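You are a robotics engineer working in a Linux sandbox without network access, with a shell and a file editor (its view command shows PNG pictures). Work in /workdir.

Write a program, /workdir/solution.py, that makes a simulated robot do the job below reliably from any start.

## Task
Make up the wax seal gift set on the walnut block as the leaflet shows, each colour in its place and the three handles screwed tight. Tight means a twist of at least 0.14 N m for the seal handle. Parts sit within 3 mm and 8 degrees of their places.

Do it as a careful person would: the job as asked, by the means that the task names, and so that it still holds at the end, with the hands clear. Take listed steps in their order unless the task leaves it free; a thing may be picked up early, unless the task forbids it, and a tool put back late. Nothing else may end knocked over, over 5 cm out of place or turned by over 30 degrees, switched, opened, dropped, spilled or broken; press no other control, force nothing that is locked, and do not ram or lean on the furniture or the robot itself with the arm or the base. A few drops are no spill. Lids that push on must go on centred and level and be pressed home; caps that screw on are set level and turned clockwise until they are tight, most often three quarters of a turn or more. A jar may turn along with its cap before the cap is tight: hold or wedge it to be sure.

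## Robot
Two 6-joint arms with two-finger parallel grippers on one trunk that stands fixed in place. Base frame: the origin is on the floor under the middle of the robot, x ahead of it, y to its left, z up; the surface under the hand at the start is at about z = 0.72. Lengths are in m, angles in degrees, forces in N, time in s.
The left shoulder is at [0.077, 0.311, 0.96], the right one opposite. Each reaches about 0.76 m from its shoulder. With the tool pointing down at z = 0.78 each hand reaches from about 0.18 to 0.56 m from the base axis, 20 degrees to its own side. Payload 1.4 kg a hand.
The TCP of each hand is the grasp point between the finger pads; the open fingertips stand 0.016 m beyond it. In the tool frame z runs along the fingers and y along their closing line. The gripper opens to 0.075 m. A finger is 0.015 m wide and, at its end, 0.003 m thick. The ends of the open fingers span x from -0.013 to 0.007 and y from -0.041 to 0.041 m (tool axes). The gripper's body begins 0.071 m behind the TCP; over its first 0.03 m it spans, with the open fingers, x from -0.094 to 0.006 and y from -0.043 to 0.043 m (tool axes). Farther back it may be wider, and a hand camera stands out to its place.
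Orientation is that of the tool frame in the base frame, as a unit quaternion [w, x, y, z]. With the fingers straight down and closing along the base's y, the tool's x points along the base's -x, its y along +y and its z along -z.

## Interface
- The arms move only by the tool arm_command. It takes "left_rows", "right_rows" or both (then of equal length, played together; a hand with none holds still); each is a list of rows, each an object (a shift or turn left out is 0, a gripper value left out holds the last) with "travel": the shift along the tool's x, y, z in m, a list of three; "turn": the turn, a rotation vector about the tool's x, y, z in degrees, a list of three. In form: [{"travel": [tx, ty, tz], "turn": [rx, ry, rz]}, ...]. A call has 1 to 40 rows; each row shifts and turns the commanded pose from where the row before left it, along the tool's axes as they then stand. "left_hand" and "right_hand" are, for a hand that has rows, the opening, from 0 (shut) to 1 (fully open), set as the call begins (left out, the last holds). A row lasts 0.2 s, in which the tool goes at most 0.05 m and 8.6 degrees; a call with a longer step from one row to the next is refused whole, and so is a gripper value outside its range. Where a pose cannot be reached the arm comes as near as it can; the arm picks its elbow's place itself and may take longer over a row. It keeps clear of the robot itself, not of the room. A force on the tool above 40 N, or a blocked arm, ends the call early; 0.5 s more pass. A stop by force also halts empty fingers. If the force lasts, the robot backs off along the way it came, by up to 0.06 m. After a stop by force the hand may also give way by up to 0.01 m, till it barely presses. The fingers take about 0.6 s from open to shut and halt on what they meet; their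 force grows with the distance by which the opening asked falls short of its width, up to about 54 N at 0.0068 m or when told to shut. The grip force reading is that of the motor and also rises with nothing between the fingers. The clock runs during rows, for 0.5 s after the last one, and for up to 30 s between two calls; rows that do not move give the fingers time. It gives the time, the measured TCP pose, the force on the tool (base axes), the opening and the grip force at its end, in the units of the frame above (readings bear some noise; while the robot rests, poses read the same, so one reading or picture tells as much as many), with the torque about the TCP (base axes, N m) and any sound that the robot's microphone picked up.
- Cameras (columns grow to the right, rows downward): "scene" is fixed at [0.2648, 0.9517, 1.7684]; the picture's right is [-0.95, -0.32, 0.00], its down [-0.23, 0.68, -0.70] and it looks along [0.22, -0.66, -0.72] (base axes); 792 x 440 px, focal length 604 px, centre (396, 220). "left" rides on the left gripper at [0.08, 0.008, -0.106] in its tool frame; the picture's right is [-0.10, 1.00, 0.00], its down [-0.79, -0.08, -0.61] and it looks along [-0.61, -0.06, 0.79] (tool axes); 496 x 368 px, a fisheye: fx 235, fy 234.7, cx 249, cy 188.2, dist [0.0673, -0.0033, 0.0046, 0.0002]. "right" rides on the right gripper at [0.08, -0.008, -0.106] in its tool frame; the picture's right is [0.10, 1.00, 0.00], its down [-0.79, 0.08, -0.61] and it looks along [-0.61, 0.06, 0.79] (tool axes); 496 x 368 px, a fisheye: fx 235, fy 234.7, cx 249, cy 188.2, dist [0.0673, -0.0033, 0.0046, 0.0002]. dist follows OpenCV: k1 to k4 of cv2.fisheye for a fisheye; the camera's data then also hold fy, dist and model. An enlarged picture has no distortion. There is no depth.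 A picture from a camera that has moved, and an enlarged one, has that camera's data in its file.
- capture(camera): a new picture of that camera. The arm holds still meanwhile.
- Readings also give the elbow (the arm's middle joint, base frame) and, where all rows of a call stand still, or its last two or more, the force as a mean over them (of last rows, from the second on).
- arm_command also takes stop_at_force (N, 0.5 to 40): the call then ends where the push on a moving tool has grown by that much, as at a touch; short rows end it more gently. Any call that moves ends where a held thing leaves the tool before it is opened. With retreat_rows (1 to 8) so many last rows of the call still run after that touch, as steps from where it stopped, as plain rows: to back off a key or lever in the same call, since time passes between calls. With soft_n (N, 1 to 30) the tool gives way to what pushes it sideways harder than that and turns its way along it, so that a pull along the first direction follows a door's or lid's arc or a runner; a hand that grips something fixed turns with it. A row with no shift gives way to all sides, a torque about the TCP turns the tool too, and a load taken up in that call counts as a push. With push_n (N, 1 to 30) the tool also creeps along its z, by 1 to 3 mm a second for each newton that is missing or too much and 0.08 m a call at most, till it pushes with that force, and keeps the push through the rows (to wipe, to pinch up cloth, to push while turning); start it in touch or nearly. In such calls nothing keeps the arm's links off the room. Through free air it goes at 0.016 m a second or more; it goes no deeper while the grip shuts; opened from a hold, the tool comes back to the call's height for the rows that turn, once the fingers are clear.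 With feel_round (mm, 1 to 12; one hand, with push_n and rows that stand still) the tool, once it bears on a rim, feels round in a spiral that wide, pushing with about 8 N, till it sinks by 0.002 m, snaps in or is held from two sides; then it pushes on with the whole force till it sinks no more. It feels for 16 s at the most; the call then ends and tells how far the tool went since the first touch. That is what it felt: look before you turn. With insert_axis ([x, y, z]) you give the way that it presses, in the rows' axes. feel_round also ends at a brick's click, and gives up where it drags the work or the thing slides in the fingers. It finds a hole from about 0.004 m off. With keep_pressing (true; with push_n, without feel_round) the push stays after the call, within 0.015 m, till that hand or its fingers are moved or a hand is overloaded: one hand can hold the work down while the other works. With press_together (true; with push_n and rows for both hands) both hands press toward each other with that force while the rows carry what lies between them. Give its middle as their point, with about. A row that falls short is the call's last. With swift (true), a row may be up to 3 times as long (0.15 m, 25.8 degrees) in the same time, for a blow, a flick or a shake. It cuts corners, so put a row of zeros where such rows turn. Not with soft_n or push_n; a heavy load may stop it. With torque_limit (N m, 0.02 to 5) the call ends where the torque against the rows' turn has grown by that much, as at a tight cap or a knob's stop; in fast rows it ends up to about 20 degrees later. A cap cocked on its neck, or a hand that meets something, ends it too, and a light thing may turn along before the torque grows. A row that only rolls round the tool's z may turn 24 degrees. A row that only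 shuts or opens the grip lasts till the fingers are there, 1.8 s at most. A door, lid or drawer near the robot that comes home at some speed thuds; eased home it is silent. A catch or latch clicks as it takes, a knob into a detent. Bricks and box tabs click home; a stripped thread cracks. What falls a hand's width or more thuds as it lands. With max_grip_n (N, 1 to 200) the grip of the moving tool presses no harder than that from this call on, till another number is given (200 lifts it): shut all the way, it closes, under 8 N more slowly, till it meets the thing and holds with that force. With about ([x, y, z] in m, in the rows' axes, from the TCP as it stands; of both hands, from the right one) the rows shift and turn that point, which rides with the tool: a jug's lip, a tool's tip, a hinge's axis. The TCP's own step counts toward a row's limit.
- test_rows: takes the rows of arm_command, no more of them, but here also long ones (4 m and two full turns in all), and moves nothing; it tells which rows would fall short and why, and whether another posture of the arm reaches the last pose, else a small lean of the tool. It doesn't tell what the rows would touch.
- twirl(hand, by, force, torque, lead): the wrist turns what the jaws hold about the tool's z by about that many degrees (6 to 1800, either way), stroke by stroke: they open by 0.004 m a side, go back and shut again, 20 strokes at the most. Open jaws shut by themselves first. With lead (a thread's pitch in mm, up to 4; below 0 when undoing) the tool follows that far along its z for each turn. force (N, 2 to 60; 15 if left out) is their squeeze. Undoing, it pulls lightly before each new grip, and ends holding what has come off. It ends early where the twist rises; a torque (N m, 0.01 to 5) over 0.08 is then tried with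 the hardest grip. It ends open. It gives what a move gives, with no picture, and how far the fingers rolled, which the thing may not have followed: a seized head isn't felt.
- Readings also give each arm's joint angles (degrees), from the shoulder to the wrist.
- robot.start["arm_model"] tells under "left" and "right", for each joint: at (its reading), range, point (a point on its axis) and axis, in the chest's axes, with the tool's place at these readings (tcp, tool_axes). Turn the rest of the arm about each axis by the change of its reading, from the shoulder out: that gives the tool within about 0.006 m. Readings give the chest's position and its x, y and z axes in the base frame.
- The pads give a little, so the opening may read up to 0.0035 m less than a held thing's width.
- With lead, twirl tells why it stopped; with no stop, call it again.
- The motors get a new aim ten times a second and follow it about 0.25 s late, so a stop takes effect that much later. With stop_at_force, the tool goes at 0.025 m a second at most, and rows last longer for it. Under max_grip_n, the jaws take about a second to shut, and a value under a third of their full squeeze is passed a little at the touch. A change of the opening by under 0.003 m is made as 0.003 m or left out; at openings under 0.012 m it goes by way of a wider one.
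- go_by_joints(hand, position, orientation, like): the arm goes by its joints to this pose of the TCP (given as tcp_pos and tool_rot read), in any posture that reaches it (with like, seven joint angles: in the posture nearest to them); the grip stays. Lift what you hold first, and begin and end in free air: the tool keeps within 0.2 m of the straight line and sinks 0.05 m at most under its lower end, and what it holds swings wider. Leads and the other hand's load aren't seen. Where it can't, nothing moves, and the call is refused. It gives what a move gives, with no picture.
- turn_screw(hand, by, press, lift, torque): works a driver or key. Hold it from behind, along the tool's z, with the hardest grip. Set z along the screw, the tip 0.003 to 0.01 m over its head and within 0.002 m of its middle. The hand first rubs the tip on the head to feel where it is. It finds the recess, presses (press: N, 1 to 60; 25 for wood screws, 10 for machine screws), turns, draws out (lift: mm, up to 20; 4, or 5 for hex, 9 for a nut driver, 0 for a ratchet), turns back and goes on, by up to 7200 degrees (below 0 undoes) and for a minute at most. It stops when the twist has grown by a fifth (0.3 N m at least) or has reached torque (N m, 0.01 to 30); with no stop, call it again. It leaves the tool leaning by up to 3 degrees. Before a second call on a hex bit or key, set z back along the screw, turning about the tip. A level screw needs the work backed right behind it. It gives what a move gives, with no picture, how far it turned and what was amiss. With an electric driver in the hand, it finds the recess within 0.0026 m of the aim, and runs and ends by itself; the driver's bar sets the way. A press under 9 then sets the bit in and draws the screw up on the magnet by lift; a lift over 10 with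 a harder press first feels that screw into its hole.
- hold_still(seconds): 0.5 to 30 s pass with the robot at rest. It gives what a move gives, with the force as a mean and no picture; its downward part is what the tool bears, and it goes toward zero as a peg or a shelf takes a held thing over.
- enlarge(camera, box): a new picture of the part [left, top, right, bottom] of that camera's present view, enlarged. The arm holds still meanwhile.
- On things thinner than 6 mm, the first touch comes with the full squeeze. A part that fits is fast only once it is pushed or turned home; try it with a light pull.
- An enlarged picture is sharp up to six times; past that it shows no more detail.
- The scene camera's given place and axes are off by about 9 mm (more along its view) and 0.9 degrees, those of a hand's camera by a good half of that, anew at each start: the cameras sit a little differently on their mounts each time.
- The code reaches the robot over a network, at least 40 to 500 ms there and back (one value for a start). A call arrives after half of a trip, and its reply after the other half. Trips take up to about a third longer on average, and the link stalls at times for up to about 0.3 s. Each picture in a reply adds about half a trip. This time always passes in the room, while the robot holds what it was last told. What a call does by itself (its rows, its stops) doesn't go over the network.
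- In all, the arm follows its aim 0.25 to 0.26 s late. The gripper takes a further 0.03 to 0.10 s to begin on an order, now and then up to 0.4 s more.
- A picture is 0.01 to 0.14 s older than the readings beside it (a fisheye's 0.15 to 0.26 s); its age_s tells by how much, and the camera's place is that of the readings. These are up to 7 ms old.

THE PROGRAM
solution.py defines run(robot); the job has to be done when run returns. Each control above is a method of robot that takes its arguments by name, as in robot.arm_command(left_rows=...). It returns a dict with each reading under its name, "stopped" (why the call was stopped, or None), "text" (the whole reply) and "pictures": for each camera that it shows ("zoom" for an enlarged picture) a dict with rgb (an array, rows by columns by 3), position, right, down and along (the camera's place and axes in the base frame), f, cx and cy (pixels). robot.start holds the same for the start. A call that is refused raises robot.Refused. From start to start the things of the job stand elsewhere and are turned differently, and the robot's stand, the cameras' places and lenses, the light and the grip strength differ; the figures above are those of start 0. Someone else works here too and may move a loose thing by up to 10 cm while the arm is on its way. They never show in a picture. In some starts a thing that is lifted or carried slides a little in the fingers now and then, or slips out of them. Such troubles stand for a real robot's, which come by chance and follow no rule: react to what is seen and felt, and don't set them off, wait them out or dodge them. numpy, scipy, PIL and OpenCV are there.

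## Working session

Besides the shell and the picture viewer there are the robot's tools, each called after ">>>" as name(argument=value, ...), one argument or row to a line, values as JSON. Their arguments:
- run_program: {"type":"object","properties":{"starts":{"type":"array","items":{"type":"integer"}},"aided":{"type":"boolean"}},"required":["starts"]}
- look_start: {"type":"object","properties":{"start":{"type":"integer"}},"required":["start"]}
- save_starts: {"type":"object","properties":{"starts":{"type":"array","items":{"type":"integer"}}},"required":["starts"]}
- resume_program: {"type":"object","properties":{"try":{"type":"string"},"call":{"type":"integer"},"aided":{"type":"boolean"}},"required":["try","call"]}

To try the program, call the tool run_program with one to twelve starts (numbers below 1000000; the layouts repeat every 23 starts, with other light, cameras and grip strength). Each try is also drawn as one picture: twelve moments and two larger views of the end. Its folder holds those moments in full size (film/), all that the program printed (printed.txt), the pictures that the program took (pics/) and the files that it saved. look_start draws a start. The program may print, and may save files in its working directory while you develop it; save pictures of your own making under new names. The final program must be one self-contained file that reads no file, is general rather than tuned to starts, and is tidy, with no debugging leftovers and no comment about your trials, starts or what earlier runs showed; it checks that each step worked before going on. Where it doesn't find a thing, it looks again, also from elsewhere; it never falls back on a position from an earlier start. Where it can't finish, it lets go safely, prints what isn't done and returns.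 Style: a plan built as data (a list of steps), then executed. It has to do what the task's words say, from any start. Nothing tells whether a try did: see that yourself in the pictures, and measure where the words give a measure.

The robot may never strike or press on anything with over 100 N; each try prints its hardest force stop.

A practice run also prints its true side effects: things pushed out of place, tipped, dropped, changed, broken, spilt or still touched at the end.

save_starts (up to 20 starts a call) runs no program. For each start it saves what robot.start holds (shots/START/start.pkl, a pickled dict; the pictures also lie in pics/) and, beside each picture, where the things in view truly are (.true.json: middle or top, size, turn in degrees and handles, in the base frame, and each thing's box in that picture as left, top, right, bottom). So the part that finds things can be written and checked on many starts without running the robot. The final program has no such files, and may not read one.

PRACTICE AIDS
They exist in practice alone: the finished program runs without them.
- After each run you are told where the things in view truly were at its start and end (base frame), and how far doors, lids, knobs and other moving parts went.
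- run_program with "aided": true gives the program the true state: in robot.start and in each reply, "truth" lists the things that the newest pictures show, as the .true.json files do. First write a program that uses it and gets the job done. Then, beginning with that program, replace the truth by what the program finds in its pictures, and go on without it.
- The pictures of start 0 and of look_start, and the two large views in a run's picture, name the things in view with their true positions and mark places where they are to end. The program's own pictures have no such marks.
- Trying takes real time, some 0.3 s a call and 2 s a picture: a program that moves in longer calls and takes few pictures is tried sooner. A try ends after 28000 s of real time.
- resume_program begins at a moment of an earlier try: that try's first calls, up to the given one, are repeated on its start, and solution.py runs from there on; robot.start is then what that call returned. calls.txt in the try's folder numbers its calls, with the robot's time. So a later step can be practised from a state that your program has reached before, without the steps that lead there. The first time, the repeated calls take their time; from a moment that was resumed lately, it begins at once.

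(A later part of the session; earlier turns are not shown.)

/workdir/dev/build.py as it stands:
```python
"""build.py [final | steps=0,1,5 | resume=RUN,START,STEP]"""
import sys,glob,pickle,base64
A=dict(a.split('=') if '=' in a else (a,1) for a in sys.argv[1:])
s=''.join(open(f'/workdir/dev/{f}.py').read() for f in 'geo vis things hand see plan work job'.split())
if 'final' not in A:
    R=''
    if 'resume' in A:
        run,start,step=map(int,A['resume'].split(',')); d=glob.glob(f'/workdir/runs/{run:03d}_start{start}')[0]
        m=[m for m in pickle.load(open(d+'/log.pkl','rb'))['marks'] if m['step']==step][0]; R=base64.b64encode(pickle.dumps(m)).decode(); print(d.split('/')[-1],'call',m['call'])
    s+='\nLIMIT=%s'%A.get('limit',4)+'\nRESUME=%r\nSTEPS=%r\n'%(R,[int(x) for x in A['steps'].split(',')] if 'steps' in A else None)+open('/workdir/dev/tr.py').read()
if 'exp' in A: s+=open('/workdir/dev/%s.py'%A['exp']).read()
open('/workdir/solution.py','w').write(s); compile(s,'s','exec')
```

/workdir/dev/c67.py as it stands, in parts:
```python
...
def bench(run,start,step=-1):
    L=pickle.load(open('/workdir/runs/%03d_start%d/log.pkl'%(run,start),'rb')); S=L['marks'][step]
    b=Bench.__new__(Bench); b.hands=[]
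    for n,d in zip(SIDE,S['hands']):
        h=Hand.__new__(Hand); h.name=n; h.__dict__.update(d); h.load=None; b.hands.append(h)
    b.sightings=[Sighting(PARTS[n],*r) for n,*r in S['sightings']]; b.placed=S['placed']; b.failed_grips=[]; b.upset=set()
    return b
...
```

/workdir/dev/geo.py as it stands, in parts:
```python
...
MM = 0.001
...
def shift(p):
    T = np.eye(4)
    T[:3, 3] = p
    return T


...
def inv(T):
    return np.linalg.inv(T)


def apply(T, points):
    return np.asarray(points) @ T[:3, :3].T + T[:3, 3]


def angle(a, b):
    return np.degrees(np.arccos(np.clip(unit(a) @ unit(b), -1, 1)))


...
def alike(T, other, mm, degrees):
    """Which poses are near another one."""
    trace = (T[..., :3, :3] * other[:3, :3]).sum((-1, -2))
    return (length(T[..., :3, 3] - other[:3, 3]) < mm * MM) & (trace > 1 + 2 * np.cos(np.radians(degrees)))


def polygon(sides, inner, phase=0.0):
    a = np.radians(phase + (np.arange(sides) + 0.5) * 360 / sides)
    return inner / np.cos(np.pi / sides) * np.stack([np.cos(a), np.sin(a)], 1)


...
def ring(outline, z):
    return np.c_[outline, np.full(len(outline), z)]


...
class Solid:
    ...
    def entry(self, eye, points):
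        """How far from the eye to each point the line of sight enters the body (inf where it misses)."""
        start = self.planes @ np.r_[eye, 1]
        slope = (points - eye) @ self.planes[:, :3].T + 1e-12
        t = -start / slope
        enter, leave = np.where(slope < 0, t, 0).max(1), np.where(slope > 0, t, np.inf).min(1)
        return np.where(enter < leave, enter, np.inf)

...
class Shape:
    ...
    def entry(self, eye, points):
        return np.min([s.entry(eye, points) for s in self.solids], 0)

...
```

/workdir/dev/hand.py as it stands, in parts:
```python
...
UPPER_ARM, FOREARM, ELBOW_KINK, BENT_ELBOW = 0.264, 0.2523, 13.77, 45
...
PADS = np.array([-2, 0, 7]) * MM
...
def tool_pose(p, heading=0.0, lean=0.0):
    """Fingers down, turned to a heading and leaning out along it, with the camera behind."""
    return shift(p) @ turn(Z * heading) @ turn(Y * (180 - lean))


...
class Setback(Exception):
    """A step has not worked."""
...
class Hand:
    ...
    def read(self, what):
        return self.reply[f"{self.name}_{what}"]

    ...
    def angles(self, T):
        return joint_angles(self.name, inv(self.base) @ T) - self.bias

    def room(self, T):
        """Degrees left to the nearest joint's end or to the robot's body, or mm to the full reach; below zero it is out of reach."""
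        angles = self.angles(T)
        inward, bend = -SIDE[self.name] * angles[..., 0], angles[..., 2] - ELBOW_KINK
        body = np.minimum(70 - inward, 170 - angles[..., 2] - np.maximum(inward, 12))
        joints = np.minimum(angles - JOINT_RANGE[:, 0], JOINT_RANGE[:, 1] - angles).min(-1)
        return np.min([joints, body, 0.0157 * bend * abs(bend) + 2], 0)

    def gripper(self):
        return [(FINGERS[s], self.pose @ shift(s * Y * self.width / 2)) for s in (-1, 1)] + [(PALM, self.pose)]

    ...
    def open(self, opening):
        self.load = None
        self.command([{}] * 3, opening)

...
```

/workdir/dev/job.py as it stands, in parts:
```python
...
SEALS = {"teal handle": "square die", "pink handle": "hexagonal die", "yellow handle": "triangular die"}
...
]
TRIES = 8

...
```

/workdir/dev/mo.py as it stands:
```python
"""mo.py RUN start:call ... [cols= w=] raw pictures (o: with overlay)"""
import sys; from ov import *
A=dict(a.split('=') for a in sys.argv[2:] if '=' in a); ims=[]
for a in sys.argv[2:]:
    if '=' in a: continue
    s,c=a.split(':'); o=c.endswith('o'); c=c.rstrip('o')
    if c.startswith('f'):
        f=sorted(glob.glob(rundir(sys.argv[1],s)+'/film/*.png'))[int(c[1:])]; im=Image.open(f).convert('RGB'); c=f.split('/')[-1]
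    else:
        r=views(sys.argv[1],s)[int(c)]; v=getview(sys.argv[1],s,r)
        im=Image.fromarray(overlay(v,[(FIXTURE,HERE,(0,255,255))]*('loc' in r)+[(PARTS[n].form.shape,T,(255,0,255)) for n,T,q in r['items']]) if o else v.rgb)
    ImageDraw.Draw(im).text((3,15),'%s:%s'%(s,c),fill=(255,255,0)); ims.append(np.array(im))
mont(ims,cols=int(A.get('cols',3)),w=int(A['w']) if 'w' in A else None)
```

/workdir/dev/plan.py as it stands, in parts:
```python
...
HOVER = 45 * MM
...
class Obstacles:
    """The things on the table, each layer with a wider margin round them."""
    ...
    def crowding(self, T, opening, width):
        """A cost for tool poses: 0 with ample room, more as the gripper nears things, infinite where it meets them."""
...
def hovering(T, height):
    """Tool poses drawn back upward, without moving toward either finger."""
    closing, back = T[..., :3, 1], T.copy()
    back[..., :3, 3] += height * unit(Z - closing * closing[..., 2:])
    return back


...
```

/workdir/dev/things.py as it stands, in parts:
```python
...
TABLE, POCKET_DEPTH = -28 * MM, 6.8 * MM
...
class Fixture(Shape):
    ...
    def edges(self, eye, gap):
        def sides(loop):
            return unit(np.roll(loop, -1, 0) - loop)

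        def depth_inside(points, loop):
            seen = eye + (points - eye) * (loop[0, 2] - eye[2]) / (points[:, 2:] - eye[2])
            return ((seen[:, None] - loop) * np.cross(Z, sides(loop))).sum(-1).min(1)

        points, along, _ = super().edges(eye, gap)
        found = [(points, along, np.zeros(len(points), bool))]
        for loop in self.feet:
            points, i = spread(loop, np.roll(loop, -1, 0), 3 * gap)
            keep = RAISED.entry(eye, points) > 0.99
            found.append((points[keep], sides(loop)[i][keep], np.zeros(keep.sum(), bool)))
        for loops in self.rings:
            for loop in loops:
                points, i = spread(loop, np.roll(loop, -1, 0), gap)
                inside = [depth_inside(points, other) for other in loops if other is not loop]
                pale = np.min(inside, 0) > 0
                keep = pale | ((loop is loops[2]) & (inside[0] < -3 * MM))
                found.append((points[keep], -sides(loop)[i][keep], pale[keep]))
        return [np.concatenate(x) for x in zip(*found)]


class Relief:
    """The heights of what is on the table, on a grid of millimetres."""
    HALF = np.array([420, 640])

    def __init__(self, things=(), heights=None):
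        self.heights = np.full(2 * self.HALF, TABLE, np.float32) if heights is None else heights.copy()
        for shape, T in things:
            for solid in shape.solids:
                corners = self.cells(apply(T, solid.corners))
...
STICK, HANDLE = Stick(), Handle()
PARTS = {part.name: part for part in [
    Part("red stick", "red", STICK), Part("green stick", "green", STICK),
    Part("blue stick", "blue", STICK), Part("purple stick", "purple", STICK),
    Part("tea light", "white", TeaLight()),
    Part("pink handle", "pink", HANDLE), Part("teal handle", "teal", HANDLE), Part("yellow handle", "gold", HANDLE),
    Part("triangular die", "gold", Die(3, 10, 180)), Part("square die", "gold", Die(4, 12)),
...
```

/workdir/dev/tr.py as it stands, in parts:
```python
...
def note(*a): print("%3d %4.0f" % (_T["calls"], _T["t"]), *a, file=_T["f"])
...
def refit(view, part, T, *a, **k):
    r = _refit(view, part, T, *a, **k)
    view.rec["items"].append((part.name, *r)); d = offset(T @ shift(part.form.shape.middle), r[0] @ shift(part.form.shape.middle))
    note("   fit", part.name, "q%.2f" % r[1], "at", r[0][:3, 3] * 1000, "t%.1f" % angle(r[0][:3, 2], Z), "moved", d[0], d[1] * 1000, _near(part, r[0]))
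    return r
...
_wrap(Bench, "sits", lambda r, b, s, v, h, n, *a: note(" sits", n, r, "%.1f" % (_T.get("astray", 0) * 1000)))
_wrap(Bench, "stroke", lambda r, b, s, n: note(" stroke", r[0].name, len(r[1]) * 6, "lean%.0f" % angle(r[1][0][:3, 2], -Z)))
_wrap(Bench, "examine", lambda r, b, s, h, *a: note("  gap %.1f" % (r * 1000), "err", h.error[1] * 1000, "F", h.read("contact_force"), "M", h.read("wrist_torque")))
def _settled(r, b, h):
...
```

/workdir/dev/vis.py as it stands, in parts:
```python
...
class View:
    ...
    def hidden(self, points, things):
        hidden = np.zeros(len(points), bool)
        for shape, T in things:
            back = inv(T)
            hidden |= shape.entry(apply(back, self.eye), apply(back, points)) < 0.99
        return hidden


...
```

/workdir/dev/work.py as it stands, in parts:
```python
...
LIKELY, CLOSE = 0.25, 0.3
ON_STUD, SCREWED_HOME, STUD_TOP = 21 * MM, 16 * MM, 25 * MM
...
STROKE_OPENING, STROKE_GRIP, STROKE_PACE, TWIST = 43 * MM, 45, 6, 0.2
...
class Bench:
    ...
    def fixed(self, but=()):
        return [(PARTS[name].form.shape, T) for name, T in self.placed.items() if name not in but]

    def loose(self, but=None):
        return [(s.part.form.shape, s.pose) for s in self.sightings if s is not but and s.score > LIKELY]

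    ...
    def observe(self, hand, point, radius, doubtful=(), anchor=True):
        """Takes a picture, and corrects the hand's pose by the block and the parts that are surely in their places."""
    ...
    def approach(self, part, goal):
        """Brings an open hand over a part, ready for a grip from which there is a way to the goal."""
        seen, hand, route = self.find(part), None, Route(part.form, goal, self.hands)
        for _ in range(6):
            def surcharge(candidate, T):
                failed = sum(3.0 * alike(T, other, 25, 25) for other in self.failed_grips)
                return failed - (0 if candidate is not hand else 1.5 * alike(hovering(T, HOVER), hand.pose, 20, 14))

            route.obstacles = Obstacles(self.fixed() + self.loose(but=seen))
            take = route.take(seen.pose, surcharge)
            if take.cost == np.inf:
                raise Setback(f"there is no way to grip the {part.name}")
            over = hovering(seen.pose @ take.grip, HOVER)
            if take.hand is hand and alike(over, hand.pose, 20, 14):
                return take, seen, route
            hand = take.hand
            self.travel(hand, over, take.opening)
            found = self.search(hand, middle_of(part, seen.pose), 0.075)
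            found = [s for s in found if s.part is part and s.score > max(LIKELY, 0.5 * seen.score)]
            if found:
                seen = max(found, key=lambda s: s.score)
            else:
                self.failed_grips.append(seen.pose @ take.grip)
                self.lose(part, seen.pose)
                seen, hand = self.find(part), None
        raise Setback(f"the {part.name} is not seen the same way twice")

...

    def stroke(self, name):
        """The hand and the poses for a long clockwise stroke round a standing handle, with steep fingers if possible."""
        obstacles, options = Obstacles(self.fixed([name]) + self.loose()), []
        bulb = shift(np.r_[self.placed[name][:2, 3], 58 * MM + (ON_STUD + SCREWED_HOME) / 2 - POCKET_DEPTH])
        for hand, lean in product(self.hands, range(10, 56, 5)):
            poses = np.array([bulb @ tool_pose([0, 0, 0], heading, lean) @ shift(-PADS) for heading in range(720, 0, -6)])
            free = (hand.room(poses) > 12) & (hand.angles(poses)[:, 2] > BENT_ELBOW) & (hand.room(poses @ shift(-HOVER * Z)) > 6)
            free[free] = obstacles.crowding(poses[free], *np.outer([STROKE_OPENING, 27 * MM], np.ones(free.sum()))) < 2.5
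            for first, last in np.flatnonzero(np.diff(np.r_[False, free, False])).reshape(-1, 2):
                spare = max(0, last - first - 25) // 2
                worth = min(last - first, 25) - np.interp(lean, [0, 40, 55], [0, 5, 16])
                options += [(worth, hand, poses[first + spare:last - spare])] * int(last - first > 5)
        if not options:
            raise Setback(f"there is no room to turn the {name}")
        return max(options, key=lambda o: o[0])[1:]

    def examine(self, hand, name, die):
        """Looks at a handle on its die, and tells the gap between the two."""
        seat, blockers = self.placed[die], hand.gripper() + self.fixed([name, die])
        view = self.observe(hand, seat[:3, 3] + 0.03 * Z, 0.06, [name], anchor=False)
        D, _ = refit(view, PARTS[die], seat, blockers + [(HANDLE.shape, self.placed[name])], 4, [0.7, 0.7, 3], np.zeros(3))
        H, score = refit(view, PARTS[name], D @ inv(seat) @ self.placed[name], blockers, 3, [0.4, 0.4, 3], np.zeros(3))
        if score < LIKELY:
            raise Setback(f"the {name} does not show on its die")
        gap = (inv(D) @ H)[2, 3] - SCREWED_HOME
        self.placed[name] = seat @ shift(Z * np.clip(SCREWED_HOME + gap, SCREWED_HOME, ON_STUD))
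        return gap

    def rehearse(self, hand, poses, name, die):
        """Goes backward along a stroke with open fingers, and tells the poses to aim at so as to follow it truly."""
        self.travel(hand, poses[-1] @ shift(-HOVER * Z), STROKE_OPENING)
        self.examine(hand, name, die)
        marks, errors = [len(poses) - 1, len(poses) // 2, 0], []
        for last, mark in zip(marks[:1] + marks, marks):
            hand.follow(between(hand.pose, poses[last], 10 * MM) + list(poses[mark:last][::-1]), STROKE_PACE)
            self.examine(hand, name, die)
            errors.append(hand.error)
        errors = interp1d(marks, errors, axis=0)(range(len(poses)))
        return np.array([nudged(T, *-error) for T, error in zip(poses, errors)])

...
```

```bash
cd /workdir/runs && awk '/STEP 4/{p=1} /STEP 5/{p=0} p' 031_start71/trace.txt | grep -v "anchor\|loc q" | cut -c1-220
```

```text
126  221 STEP 4 the blue stick in slot 3 cpu 58
129  226    see blue stic 0.80 [122 296 -11] t1 TRUE[-4 -3 -1] t0
129  226  take left  cost 5.2 w13 open25 lean29 roll25 skew24 room34
133  233    see blue stic 0.55 [121 299 -10] t1 TRUE[-3 -6 -2] t0; hexagonal 0.17 [223 442 -14] t90; yellow ha 0.16 [260 490 -47] t108; triangula 0.15 [249 495 -15] t0
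133  233  take left  cost 2.5 w13 open25 lean28 roll25 skew24 room35
138  246   shut w0.0 g23.8 F [-0.8, -0.6, 0.2]
138  246 SETBACK the fingers have missed the blue stick
138  246 RECOVER 
141  250 STEP 4 the blue stick in slot 3 cpu 65
144  255    see blue stic 0.49 [136 294 -21] t92 TRUE[-4 -2 -1] t90
144  255  take left  cost 8.7 w15 open27 lean22 roll-22 skew24 room21
147  263    see blue stic 0.56 [135 293 -21] t91 TRUE[-3 -1 -1] t90
147  263  take left  cost 11.0 w15 open27 lean28 roll-23 skew24 room18
150  266    see blue stic 0.52 [135 294 -21] t91 TRUE[-3 -2 -1] t90; purple st 0.39 [ 79 182 -11] t1; triangula 0.19 [231 190 -17] t87
150  266  RAKE left cost 18.6 n11 lean56 room25 at [164.8 294.2 -21.3]
154  287    see blue stic 0.41 [139 295 -23] t88 TRUE[-7 -3  1] t90
154  287  take left  cost 8.5 w15 open27 lean26 roll-26 skew24 room26
158  301    see blue stic 0.61 [135 293 -21] t91 TRUE[-3 -1 -1] t90
158  301  RAKE left cost 19.0 n10 lean56 room25 at [164.7 293.  -21.4]
162  318    see blue stic 0.53 [130 291 -16] t42 TRUE[ 2  1 -6] t90
162  318  take left  cost 8.6 w15 open27 lean27 roll24 skew24 room33
165  324    see blue stic 0.66 [135 295 -21] t90 TRUE[-3 -3 -1] t90; triangula 0.15 [267 408 -18] t91
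165  324 SETBACK the blue stick is not seen the same way twice
165  324 RECOVER 
168  332 STEP 4 the blue stick in slot 3 cpu 85
171  337    see blue stic 0.56 [136 297 -21] t88 TRUE[-4 -5 -1] t90
171  337  take left  cost 8.4 w15 open27 lean26 roll-26 skew24 room28
174  350    see blue stic 0.62 [135 294 -21] t90 TRUE[-3 -2 -1] t90
174  350  take left  cost 13.0 w15 open27 lean37 roll24 skew24 room29
178  364    see blue stic 0.61 [134 298 -21] t91 TRUE[-2 -6 -1] t90
178  364  take left  cost 12.8 w15 open27 lean23 roll23 skew24 room12
181  369    see blue stic 0.65 [135 297 -21] t90 TRUE[-3 -5 -1] t90
181  369  take left  cost 9.7 w15 open27 lean27 roll-24 skew24 room23
186  385    see blue stic 0.54 [135 293 -21] t91 TRUE[-3 -1 -1] t90; square di 0.23 [247 177 -16] t90
186  385  take left  cost 10.1 w15 open27 lean23 roll-23 skew24 room25
189  393    see blue stic 0.55 [135 294 -21] t91 TRUE[-3 -2 -1] t90
189  393  take left  cost 13.0 w15 open27 lean37 roll23 skew24 room28
193  406    see blue stic 0.60 [135 296 -21] t91 TRUE[-3 -4 -1] t90
193  406 SETBACK the blue stick is not seen the same way twice
193  406 RECOVER 
197  412 STEP 4 the blue stick in slot 3 cpu 107
200  417    see blue stic 0.51 [135 297 -20] t4 TRUE[-3 -5 -2] t90
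200  417  take left  cost 8.4 w13 open25 lean40 roll28 skew24 room32
203  428    see blue stic 0.51 [133 293 -17] t3 TRUE[-1 -1 -5] t90
203  428  take left  cost 8.3 w13 open25 lean28 roll26 skew24 room31
206  434    see blue stic 0.65 [135 297 -21] t90 TRUE[-3 -5 -1] t90; triangula 0.16 [228 379 -18] t90; triangula 0.17 [209 396  -8] t44
206  434  take left  cost 10.1 w15 open27 lean28 roll24 skew24 room26
209  444    see blue stic 0.65 [135 298 -21] t90 TRUE[-3 -6 -1] t90
209  444  RAKE left cost 18.6 n11 lean56 room28 at [164.8 298.  -20.8]
212  451    see blue stic 0.46 [133 297 -20] t89 TRUE[-1 -5 -2] t90
212  451  take left  cost inf w13 open27 lean88 roll-88 skew0 room-478
212  451 SETBACK there is no way to grip the blue stick
212  451 RECOVER 
215  459 STEP 4 the blue stick in slot 3 cpu 130
218  466    see blue stic 0.52 [134 295 -20] t4 TRUE[-2 -3 -2] t90
218  466  take left  cost 8.3 w13 open25 lean31 roll28 skew24 room36
221  474    see blue stic 0.54 [133 296 -17] t3 TRUE[-1 -4 -5] t90; triangula 0.16 [211 402  -8] t41; yellow ha 0.15 [253 417 -15] t83
221  474  take left  cost 8.1 w13 open25 lean28 roll25 skew24 room29
226  488   shut w0.0 g33.2 F [-3.2, -0.4, 0.6]
226  488 SETBACK the fingers have missed the blue stick
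226  488 RECOVER 
229  492 STEP 4 the blue stick in slot 3 cpu 138
232  498    see blue stic 0.74 [148 294 -21] t88 TRUE[-6 -2 -1] t90
232  498  take left  cost 6.0 w15 open27 lean30 roll26 skew24 room25
235  505    see blue stic 0.63 [145 298 -21] t90 TRUE[-3 -6 -1] t90; yellow ha 0.16 [211 254 -14] t82; yellow ha 0.19 [249 418 -15] t82
235  505  take left  cost 4.4 w15 open27 lean28 roll24 skew24 room23
240  516   shut w14.8 g16.4 F [2.8, 0.5, 2.4]
242  519   lag [ 0.6 -0.1 -3.5]
243  519    fit blue stick q0.63 at [130.8 297.2  17.5] t68.9 moved [0.4 2.8 0.4] [-0.1 -2.4 -0.9] TRUE[-4 -5 -2] t75
243  519  put False [-213.6  193.4   -8.8] r[148.   26.1   7. ]
246  527    fit blue stick q0.74 at [-213.8  191.3   34.9] t153.3 moved [3.1 1.2 0.4] [-0.6 -0.6  0.8] TRUE[1 0 0] t154
250  533   pressed [-0.7  2.1  3.9] [ 0.9  0.8 -0.2] F [-0.8, -0.1, 2.9] M [0.06, -0.05, 0.01] w14.6
256  542    see blue stic 0.83 [-213  192  -20] t1 TRUE[ 2 -2  0] t180
256  542  take left  cost 1.1 w13 open27 lean15 roll1 skew0 room20
259  546    see blue stic 0.76 [-211  192  -21] t1 TRUE[ 0 -2  1] t180
259  546  take left  cost -0.3 w13 open27 lean16 roll1 skew0 room19
264  553   shut w12.2 g16.8 F [-0.4, -0.1, 1.1]
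266  555   lag [ 0.3 -0.2 -1.1]
267  555    fit blue stick q0.86 at [-212.7  190.1   18. ] t1.2 moved [0.4 1.7 0.2] [ 0.2  0.3 -1.7] TRUE[ 2  0 -3] t180
267  555  put True [ 0.  45.  -6.8] r[0. 0. 0.]
271  562    fit blue stick q0.83 at [-0.6 46.7 27. ] t0.4 moved [-0.2  0.2 -0.2] [-0.3  0.1  0.3] TRUE[ 1  0 -2] t179
274  565   lag [0.2 0.7 1.5]
275  565    fit blue stick q0.83 at [ 0.4 45.9  5.7] t0.2 moved [-0.   0.1 -0. ] [-0.2  0.1  0.3] TRUE[ 1  0 -1] t179
277  568   pressed [-0.3  0.5  3.2] [ 0.1 -0.2  0.3] F [0.1, -0.9, 3.4] M [-0.03, -0.02, 0.01] w12.0
278  568    fit blue stick q0.89 at [-0.1 45.3 -6.2] t0.4 moved [-0.4  0.5 -0.4] [ 0.4 -0.  -0.1] TRUE[ 1  0 -1] t180
278  568   corner 0.8
282  572    fit blue stick q0.82 at [ 0.3 45.5 -5.9] t0.4 moved [ 0.2  0.3 -0.2] [0.3 0.4 0.9] TRUE[ 1  0 -2] t180
282  572  sits blue stick True 1.0
```

```bash
cd /workdir/dev && OMP_NUM_THREADS=1 python3 mo.py 31 79:612o 79:620o 79:643o 79:597o 79:600o 79:748o cols=3 w=440
```

```text
(no output)
```

View /tmp/m.png

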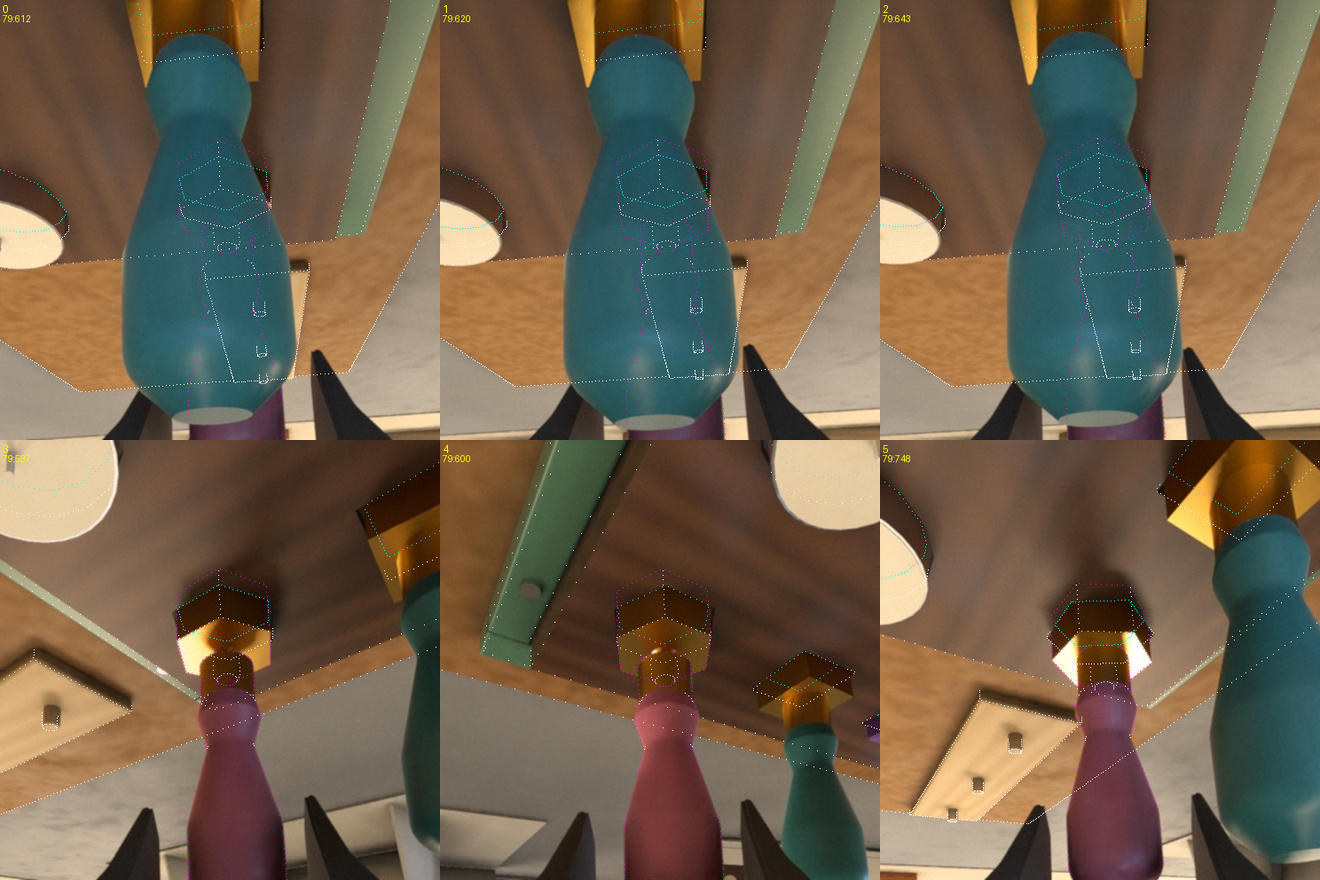

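```bash
cd /workdir/dev && mkdir -p old/v031 && cp geo.py vis.py things.py hand.py see.py plan.py work.py job.py old/v031/ && python3 - <<'E'
import re
def sub(f,a,b):
    s=open(f).read(); assert s.count(a)==1,(f,a,s.count(a)); open(f,'w').write(s.replace(a,b))
sub('geo.py','''        return [np.concatenate(x) for x in zip(*found)]
''','''        return [np.concatenate(x) for x in zip(*found)]


def concealed(eye, points, things):
    """Which points lie behind one of the things, which are shapes at poses."""
    hidden = np.zeros(len(points), bool)
    for shape, T in things:
        back = inv(T)
        hidden |= shape.entry(apply(back, eye), apply(back, points)) < 0.99
    return hidden
''')
sub('vis.py','''        hidden = np.zeros(len(points), bool)
        for shape, T in things:
            back = inv(T)
            hidden |= shape.entry(apply(back, self.eye), apply(back, points)) < 0.99
        return hidden
''','''        return concealed(self.eye, points, things)
''')
sub('work.py','''        for _ in range(6):
            def surcharge(candidate, T):
                failed = sum(3.0 * alike(T, other, 25, 25) for other in self.failed_grips)
                return failed - (0 if candidate is not hand else 1.5 * alike(hovering(T, HOVER), hand.pose, 20, 14))
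''','''        for resolve in (0, 1.5, 3, 6, 9, 12, 15):
            def surcharge(candidate, T):
                failed = sum(3.0 * alike(T, other, 25, 25) for other in self.failed_grips)
                return failed - (0 if candidate is not hand else resolve * alike(hovering(T, HOVER), hand.pose, 20, 14))
''')
sub('work.py','''        """Brings an open hand over a part, ready for a grip from which there is a way to the goal."""
''','''        """Brings an open hand over a part, ready for a grip from which there is a way to the goal.

        With every new look it becomes less ready to change over to another grip."""
''')
sub('work.py','''    def examine(self, hand, name, die):
        """Looks at a handle on its die, and tells the gap between the two."""
        seat, blockers = self.placed[die], hand.gripper() + self.fixed([name, die])
        view = self.observe(hand, seat[:3, 3] + 0.03 * Z, 0.06, [name], anchor=False)
''','''    def in_sight(self, hand, tool, name, die):
        """Whether the camera at a pose of the tool sees past the other parts to where a handle meets its die."""
        joint = apply(self.placed[die], ring(polygon(4, 7) * MM, SCREWED_HOME))
        return not concealed((tool @ hand.mount)[:3, 3], joint, self.fixed([name, die])).any()

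    def examine(self, hand, name, die):
        """Looks at a handle on its die, and tells the gap between the two, or None if another part is in the way."""
        seat, blockers = self.placed[die], hand.gripper() + self.fixed([name, die])
        view = self.observe(hand, seat[:3, 3] + 0.03 * Z, 0.06, [name], anchor=False)
        if not self.in_sight(hand, hand.pose, name, die):
            return None
''')
E
sed -n '/def screw_on/,$p' work.py
```

```text
    def screw_on(self, name, die):
        """Sets a handle on its die's stud and turns it stroke by stroke, till it has twice withstood the twist."""
        if self.amiss(name, slack=6 * MM):
            self.lose(PARTS[name], self.placed[name])
            self.check(die)
        if die not in self.placed:
            raise Setback(f"the {die} is not in its pocket")
        if name not in self.placed:
            self.put(name, self.placed[die] @ shift(Z * ON_STUD), STUD_TOP - ON_STUD)
        hand, poses = self.stroke(name)
        poses = self.rehearse(hand, poses, name, die)
        gap, stops, turned = self.placed[name][2, 3] + POCKET_DEPTH - SCREWED_HOME, 0, 0
        while turned < 3000 and stops < 4:
            hand.error = np.zeros((2, 3))
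            hand.shut(STROKE_GRIP if turned < 2000 else 200)
            if abs(hand.width - 26 * MM) > 3 * MM:
                raise Setback(f"the fingers have missed the {name}")
            end, withstood = self.twist(hand, poses, 5 if gap < 1.5 * MM or stops else len(poses))
            hand.open(STROKE_OPENING)
            gap, stops, turned = self.examine(hand, name, die), (stops + 1) * withstood, turned + 6 * end
            if stops > 1 and gap < 1.5 * MM:
                self.placed[name] = self.placed[die] @ shift(Z * SCREWED_HOME)
                return self.withdraw(hand)
            hand.error = np.zeros((2, 3))
            hand.follow(poses[end::-1], STROKE_PACE)
        raise Setback(f"the {name} does not get tight")
```

```bash
cd /workdir/dev && python3 - <<'E'
def sub(f,a,b):
    s=open(f).read(); assert s.count(a)==1,(f,a,s.count(a)); open(f,'w').write(s.replace(a,b))
s=open('work.py').read()
a=s.index('    def stroke(self, name):'); b=s.index('    def rehearse(')
s=s[:a]+'''    def in_sight(self, eye, name, die, radius):
        """Whether the other parts leave a view of where a handle meets its die."""
        joint = apply(self.placed[die], ring(polygon(4, radius), SCREWED_HOME))
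        return not concealed(eye, joint, self.fixed([name, die])).any()

    def stroke(self, name, die):
        """The hand and the poses for a long clockwise stroke round a standing handle, with steep fingers if possible."""
        obstacles, options = Obstacles(self.fixed([name]) + self.loose()), []
        bulb = shift(np.r_[self.placed[name][:2, 3], 58 * MM + (ON_STUD + SCREWED_HOME) / 2 - POCKET_DEPTH])
        for hand, lean in product(self.hands, range(10, 56, 5)):
            poses = np.array([bulb @ tool_pose([0, 0, 0], heading, lean) @ shift(-PADS) for heading in range(720, 0, -6)])
            free = (hand.room(poses) > 12) & (hand.angles(poses)[:, 2] > BENT_ELBOW) & (hand.room(poses @ shift(-HOVER * Z)) > 6)
            free[free] = obstacles.crowding(poses[free], *np.outer([STROKE_OPENING, 27 * MM], np.ones(free.sum()))) < 2.5
            for first, last in np.flatnonzero(np.diff(np.r_[False, free, False])).reshape(-1, 2):
                spare = max(0, last - first - 25) // 2
                run = poses[first + spare:last - spare]
                while len(run) and not self.in_sight((run[-1] @ hand.mount)[:3, 3], name, die, 11 * MM):
                    run = run[:-1]
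                options += [(min(len(run), 25) - np.interp(lean, [0, 40, 55], [0, 5, 16]), hand, run)] * int(len(run) > 5)
        if not options:
            raise Setback(f"there is no room to turn the {name}")
        return max(options, key=lambda o: o[0])[1:]

    def examine(self, hand, name, die):
        """Looks how far a handle has gone down on its die, unless another part is in the way."""
        seat, blockers = self.placed[die], hand.gripper() + self.fixed([name, die])
        view = self.observe(hand, seat[:3, 3] + 0.03 * Z, 0.06, [name], anchor=False)
        if self.in_sight(view.eye, name, die, 6 * MM):
            D, _ = refit(view, PARTS[die], seat, blockers + [(HANDLE.shape, self.placed[name])], 4, [0.7, 0.7, 3], np.zeros(3))
            H, score = refit(view, PARTS[name], D @ inv(seat) @ self.placed[name], blockers, 3, [0.4, 0.4, 3], np.zeros(3))
            if score < LIKELY:
                raise Setback(f"the {name} does not show on its die")
            self.placed[name] = seat @ shift(Z * np.clip((inv(D) @ H)[2, 3], SCREWED_HOME, ON_STUD))

    def is_down(self, name, die):
        return self.placed[name][2, 3] - self.placed[die][2, 3] < SCREWED_HOME + 1.5 * MM

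'''+s[b:]
open('work.py','w').write(s)
sub('work.py','''        hand, poses = self.stroke(name)
        poses = self.rehearse(hand, poses, name, die)
        gap, stops, turned = self.placed[name][2, 3] + POCKET_DEPTH - SCREWED_HOME, 0, 0
''','''        hand, poses = self.stroke(name, die)
        poses, stops, turned = self.rehearse(hand, poses, name, die), 0, 0
''')
sub('work.py','''5 if gap < 1.5 * MM or stops else len(poses))''','''5 if stops or self.is_down(name, die) else len(poses))''')
sub('work.py','''            gap, stops, turned = self.examine(hand, name, die), (stops + 1) * withstood, turned + 6 * end
            if stops > 1 and gap < 1.5 * MM:
''','''            self.examine(hand, name, die)
            stops, turned = (stops + 1) * withstood, turned + 6 * end
            if stops > 1 and self.is_down(name, die):
''')
sub('job.py','TRIES = 8','TRIES = 12')
sub('tr.py','lambda r, b, s, n: note(" stroke"','lambda r, b, s, n, d: note(" stroke"')
sub('tr.py','''lambda r, b, s, h, *a: note("  gap %.1f" % (r * 1000),''','''lambda r, b, s, h, n, d: note("  gap %.1f" % ((s.placed[n][2, 3] - s.placed[d][2, 3] - SCREWED_HOME) * 1000),''')
E
cat c62.py; cat c69.py; grep -n "stroke(" c*.py | head
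```

```text
from lib import *
# smoke test of the motions with an ideal robot and mocked looks
S=pickle.load(open('/workdir/shots/0/start.pkl','rb'))
class R:
    start=S; Refused=KeyError
    def __init__(s): s.r=dict(S); s.n=0
    def arm_command(s,**a):
        h='left' if 'left_rows' in a else 'right'; T=read_pose(s.r,h); assert 1<=len(a[h+'_rows'])<=40
        for r in a[h+'_rows']:
            t,v=np.array(r.get('travel',[0,0,0.])),np.array(r.get('turn',[0,0,0.])); assert length(t)<=.05 and length(v)<=8.6
            T=T@frame(turn(v)[:3,:3],t)
        s.r=dict(s.r); s.r[h+'_tcp_pos']=T[:3,3]; s.r[h+'_tool_rot']=np.roll(Rotation.from_matrix(T[:3,:3]).as_quat(),1); s.r['stopped']=None; s.n+=1
        if h+'_hand' in a: s.r[h+'_width']=max(a[h+'_hand']*.075,s.w if a[h+'_hand']==0 else 0)
        import json; json.dumps(a)
        return s.r
r=R(); b=Bench(r)
for h in b.hands: h.base=shift([-.515,-.025,-.748]); h.anchors=[0]
def find(part):
    s=Sighting(part,P[part.name],.8,.2); b.sightings=[s]; return s
b.find=find; b.search=lambda *a:[s for s in b.sightings]; b.watch=lambda h,p=None:h.pose@inv(h.load.hold)
b.examine=lambda *a:0.; b.amiss=lambda *a,**k:[]
P={'square die':shift([-.15,-.2,TABLE]),'teal handle':attitude(HANDLE,HANDLE.rests[0],90,[.2,-.08,TABLE+.0121])}
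_l=b.lose
def lose(part,T): P[part.name]=T; _l(part,T)
b.lose=lose
r.w=.0066; b.put('square die',seat_of('square pocket'),POCKET_DEPTH); print(r.n)
r.w=.026; k=[0]
def hc(*a): k[0]+=1; return .004*(k[0]<3)
highest_corner=hc
try: b.screw_on('teal handle','square die')
except Setback as e: print(e)
print(r.n)
from lib import *
from c67 import bench
def at(run,start,step,call):
    b=bench(run,start,step); L=pickle.load(open('/workdir/runs/%03d_start%d/log.pkl'%(run,start),'rb'))
    v=[v for v in L['views'] if v['call']==call][0]; h=[h for h in b.hands if h.name==v['hand']][0]
    h.base,h.bias,h.error=v['base'],v['bias'],v['error']
    h.reply={h.name+'_tcp_pos':v['reading'][:3,3],h.name+'_tool_rot':np.roll(Rotation.from_matrix(v['reading'][:3,:3]).as_quat(),1),h.name+'_width':v['width']}
    h.aim=h.reading
    if v['load']: h.load=Load(PARTS[v['load'][0]],v['load'][1],v['width'])
    return b,h,v
if __name__=='__main__':
    b,h,v=at(30,25,-2,809); print(b.placed.keys()); b.sightings=[s for s in b.sightings if s.part.name!='yellow handle']
    goal=shift([-.032,-.04,.0142])@turn(Z*-108); T=shift(Z*.029)@goal@h.load.hold
    O=Obstacles(b.things()); h.error=np.zeros((2,3))
    paths=[h.arc(*[shift(Z*max(0,level-P[2,3]))@P for P in (h.pose,T)],T) for level in (-1,.06,.1,.14,.19)]
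    print([O.risk(h,p,h.width) for p in paths]); p=min(paths,key=lambda p:O.risk(h,p,h.width))
    chain=[h.aim]
    for P in p: chain+=between(chain[-1],h.as_read(P),.047,8.2)
    calls=paced(h.name,chain,10); P=h.aim
    for i,r in enumerate(calls[0]):
        P=P@shift(r['travel'])@turn(r['turn']); W=h.base@P
        print(i+1,(W[:3,3]*1000).round(),joint_angles(h.name,P).round(),'z',W[:3,2].round(2),'x',W[:3,0].round(2),'wrist',(apply(W,WRIST)*1000).round(),'low %.0f'%(apply(W,BODY.corners)[:,2].min()*1000),'room %.0f'%h.room(W))
c55.py:14:        h,P=b.stroke(n); out.append('%s %d lean %.0f'%(h.name,6*(len(P)-1),angle(P[0][:3,2],-Z)))
```

```bash
cd /workdir/dev && export OMP_NUM_THREADS=1 && cat lib.py c67.py | head -60; cat > c72.py <<'E'
from lib import *
from c67 import bench
import time
for run,start in [(31,s) for s in (69,71,72,73,74,75,76,77,79,80)]+[(30,s) for s in (3,9,7,10,1,4,25,28,31,34)]:
    out=[]
    for step,(n,d) in zip((13,14,15),SEALS.items()):
        b=bench(run,start,step); b.placed[n]=b.placed[d]@shift(Z*ON_STUD); b.sightings=[s for s in b.sightings if s.part.name!=n]
        h,P=b.stroke(n,d); out.append('%s %d lean %.0f'%(h.name,6*len(P),angle(P[0][:3,2],-Z)))
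    print(start,out)
E
python3 build.py final && python3 c72.py; python3 c62.py
```

```text
import os
for _f in ('geo','vis','things','hand','see','plan','work','job','dbg'): exec(open('/workdir/dev/'+_f+'.py').read())
from ml import *
np.set_printoptions(precision=2,suppress=True,linewidth=200)
def LV(l): return View(l['pic'],l['pose'])
def loadrun(name): return pickle.load(open(glob.glob(f'/workdir/runs/{name}*/log.pkl')[0],'rb'))
from lib import *
def bench(run,start,step=-1):
    L=pickle.load(open('/workdir/runs/%03d_start%d/log.pkl'%(run,start),'rb')); S=L['marks'][step]
    b=Bench.__new__(Bench); b.hands=[]
    for n,d in zip(SIDE,S['hands']):
        h=Hand.__new__(Hand); h.name=n; h.__dict__.update(d); h.load=None; b.hands.append(h)
    b.sightings=[Sighting(PARTS[n],*r) for n,*r in S['sightings']]; b.placed=S['placed']; b.failed_grips=[]; b.upset=set()
    return b
if __name__=='__main__':
  for st in (9,32):
    b=bench(27,st); s=max((s for s in b.sightings if s.part.form is HANDLE and s.score>.25),key=lambda s:s.pose[0,3]); T=s.pose
    O=Obstacles(b.fixed()+b.loose(but=s))
    surface, relief = apply(T, HANDLE.shape.surface), Relief([(HANDLE.shape, T)]); fingers=np.r_[FINGERS[-1].surface, FINGERS[1].surface]
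    for z in (62,16):
      crest=apply(T,z*MM*Z)+Z*.012
      for hand,lean,roll in product(b.hands,(62,68,72,76),(-90,90)):
        best=(-99,)
        for aside in range(-12,13,2):
            out = unit((crest - apply(hand.base, hub(hand.name))) * [1, 1, 0])
            flat = tool_pose(crest, np.degrees(np.arctan2(out[1], out[0])) + aside, lean) @ turn(Z * roll) @ shift(-16 * MM * Z)
            ov=np.arange(-10,30,1.)
            poses = np.array([shift(out * o*MM) @ flat for o in ov]); poses[:,2,3]-= .006
            r=hand.room(poses); k=np.flatnonzero(r>3)
            if len(k): best=max(best,(ov[k[-1]],aside,O.crowding(poses[k[-1:]],np.zeros(1),np.zeros(1))[0],list(hand.angles(poses[k[-1]]).round())))
        print(st,z,hand.name,lean,roll,best)
69 ['left 114 lean 40', 'right 138 lean 40', 'left 150 lean 25']
20
the teal handle stays out of reach
68Traceback (most recent call last):
  File "/workdir/dev/c72.py", line 7, in <module>
    b=bench(run,start,step); b.placed[n]=b.placed[d]@shift(Z*ON_STUD); b.sightings=[s for s in b.sightings if s.part.name!=n]
                                         ~~~~~~~~^^^
KeyError: 'square die'
```

```bash
cd /workdir/dev && export OMP_NUM_THREADS=1 && sed -i 's/b=bench(run,start,step); /b=bench(run,start,[m["step"] for m in pickle.load(open("\/workdir\/runs\/%03d_start%d\/log.pkl"%(run,start),"rb"))["marks"]].index(step)); /' c72.py && python3 c72.py; grep -h " stroke " ../runs/031_start{69,71,72,79}/trace.txt | awk '{printf "%s %s %s; ", $4,$5,$6}'
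```

```text
69 ['left 114 lean 40', 'right 138 lean 40', 'left 150 lean 25']
71 ['left 120 lean 40', 'right 126 lean 40', 'left 150 lean 15']
72 ['left 132 lean 40', 'right 108 lean 40', 'left 156 lean 10']
73 ['right 150 lean 35', 'right 156 lean 20', 'right 156 lean 10']
74 ['right 156 lean 25', 'right 150 lean 10', 'right 156 lean 10']
75 ['right 126 lean 40', 'right 138 lean 30', 'right 156 lean 15']
76 ['right 138 lean 35', 'right 150 lean 25', 'right 156 lean 10']
77 ['right 126 lean 40', 'right 150 lean 35', 'right 156 lean 10']
79 ['left 150 lean 30', 'left 108 lean 40', 'left 156 lean 10']
80 ['left 108 lean 40', 'left 72 lean 40', 'left 150 lean 25']
3 ['left 132 lean 40', 'right 108 lean 40', 'left 156 lean 10']
9 ['left 108 lean 40', 'right 120 lean 40', 'left 150 lean 30']
7 ['right 138 lean 40', 'right 150 lean 30', 'right 156 lean 10']
10 ['left 150 lean 35', 'left 102 lean 35', 'left 156 lean 10']
1 ['right 120 lean 40', 'right 138 lean 35', 'right 156 lean 15']
4 ['right 150 lean 35', 'right 150 lean 15', 'right 156 lean 10']
25 ['left 120 lean 40', 'right 132 lean 40', 'left 150 lean 15']
28 ['right 150 lean 25', 'right 150 lean 10', 'right 156 lean 10']
31 ['right 126 lean 40', 'right 150 lean 35', 'right 150 lean 10']
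34 ['left 108 lean 40', 'left 72 lean 40', 'left 150 lean 25']
left 114 lean40; right 138 lean40; left 150 lean25; left 120 lean40; right 126 lean35; left 150 lean15; left 132 lean40; left 108 lean40; left 156 lean10; left 150 lean30; left 132 lean40; left 132 lean40; left 132 lean40; left 156 lean10; 
```

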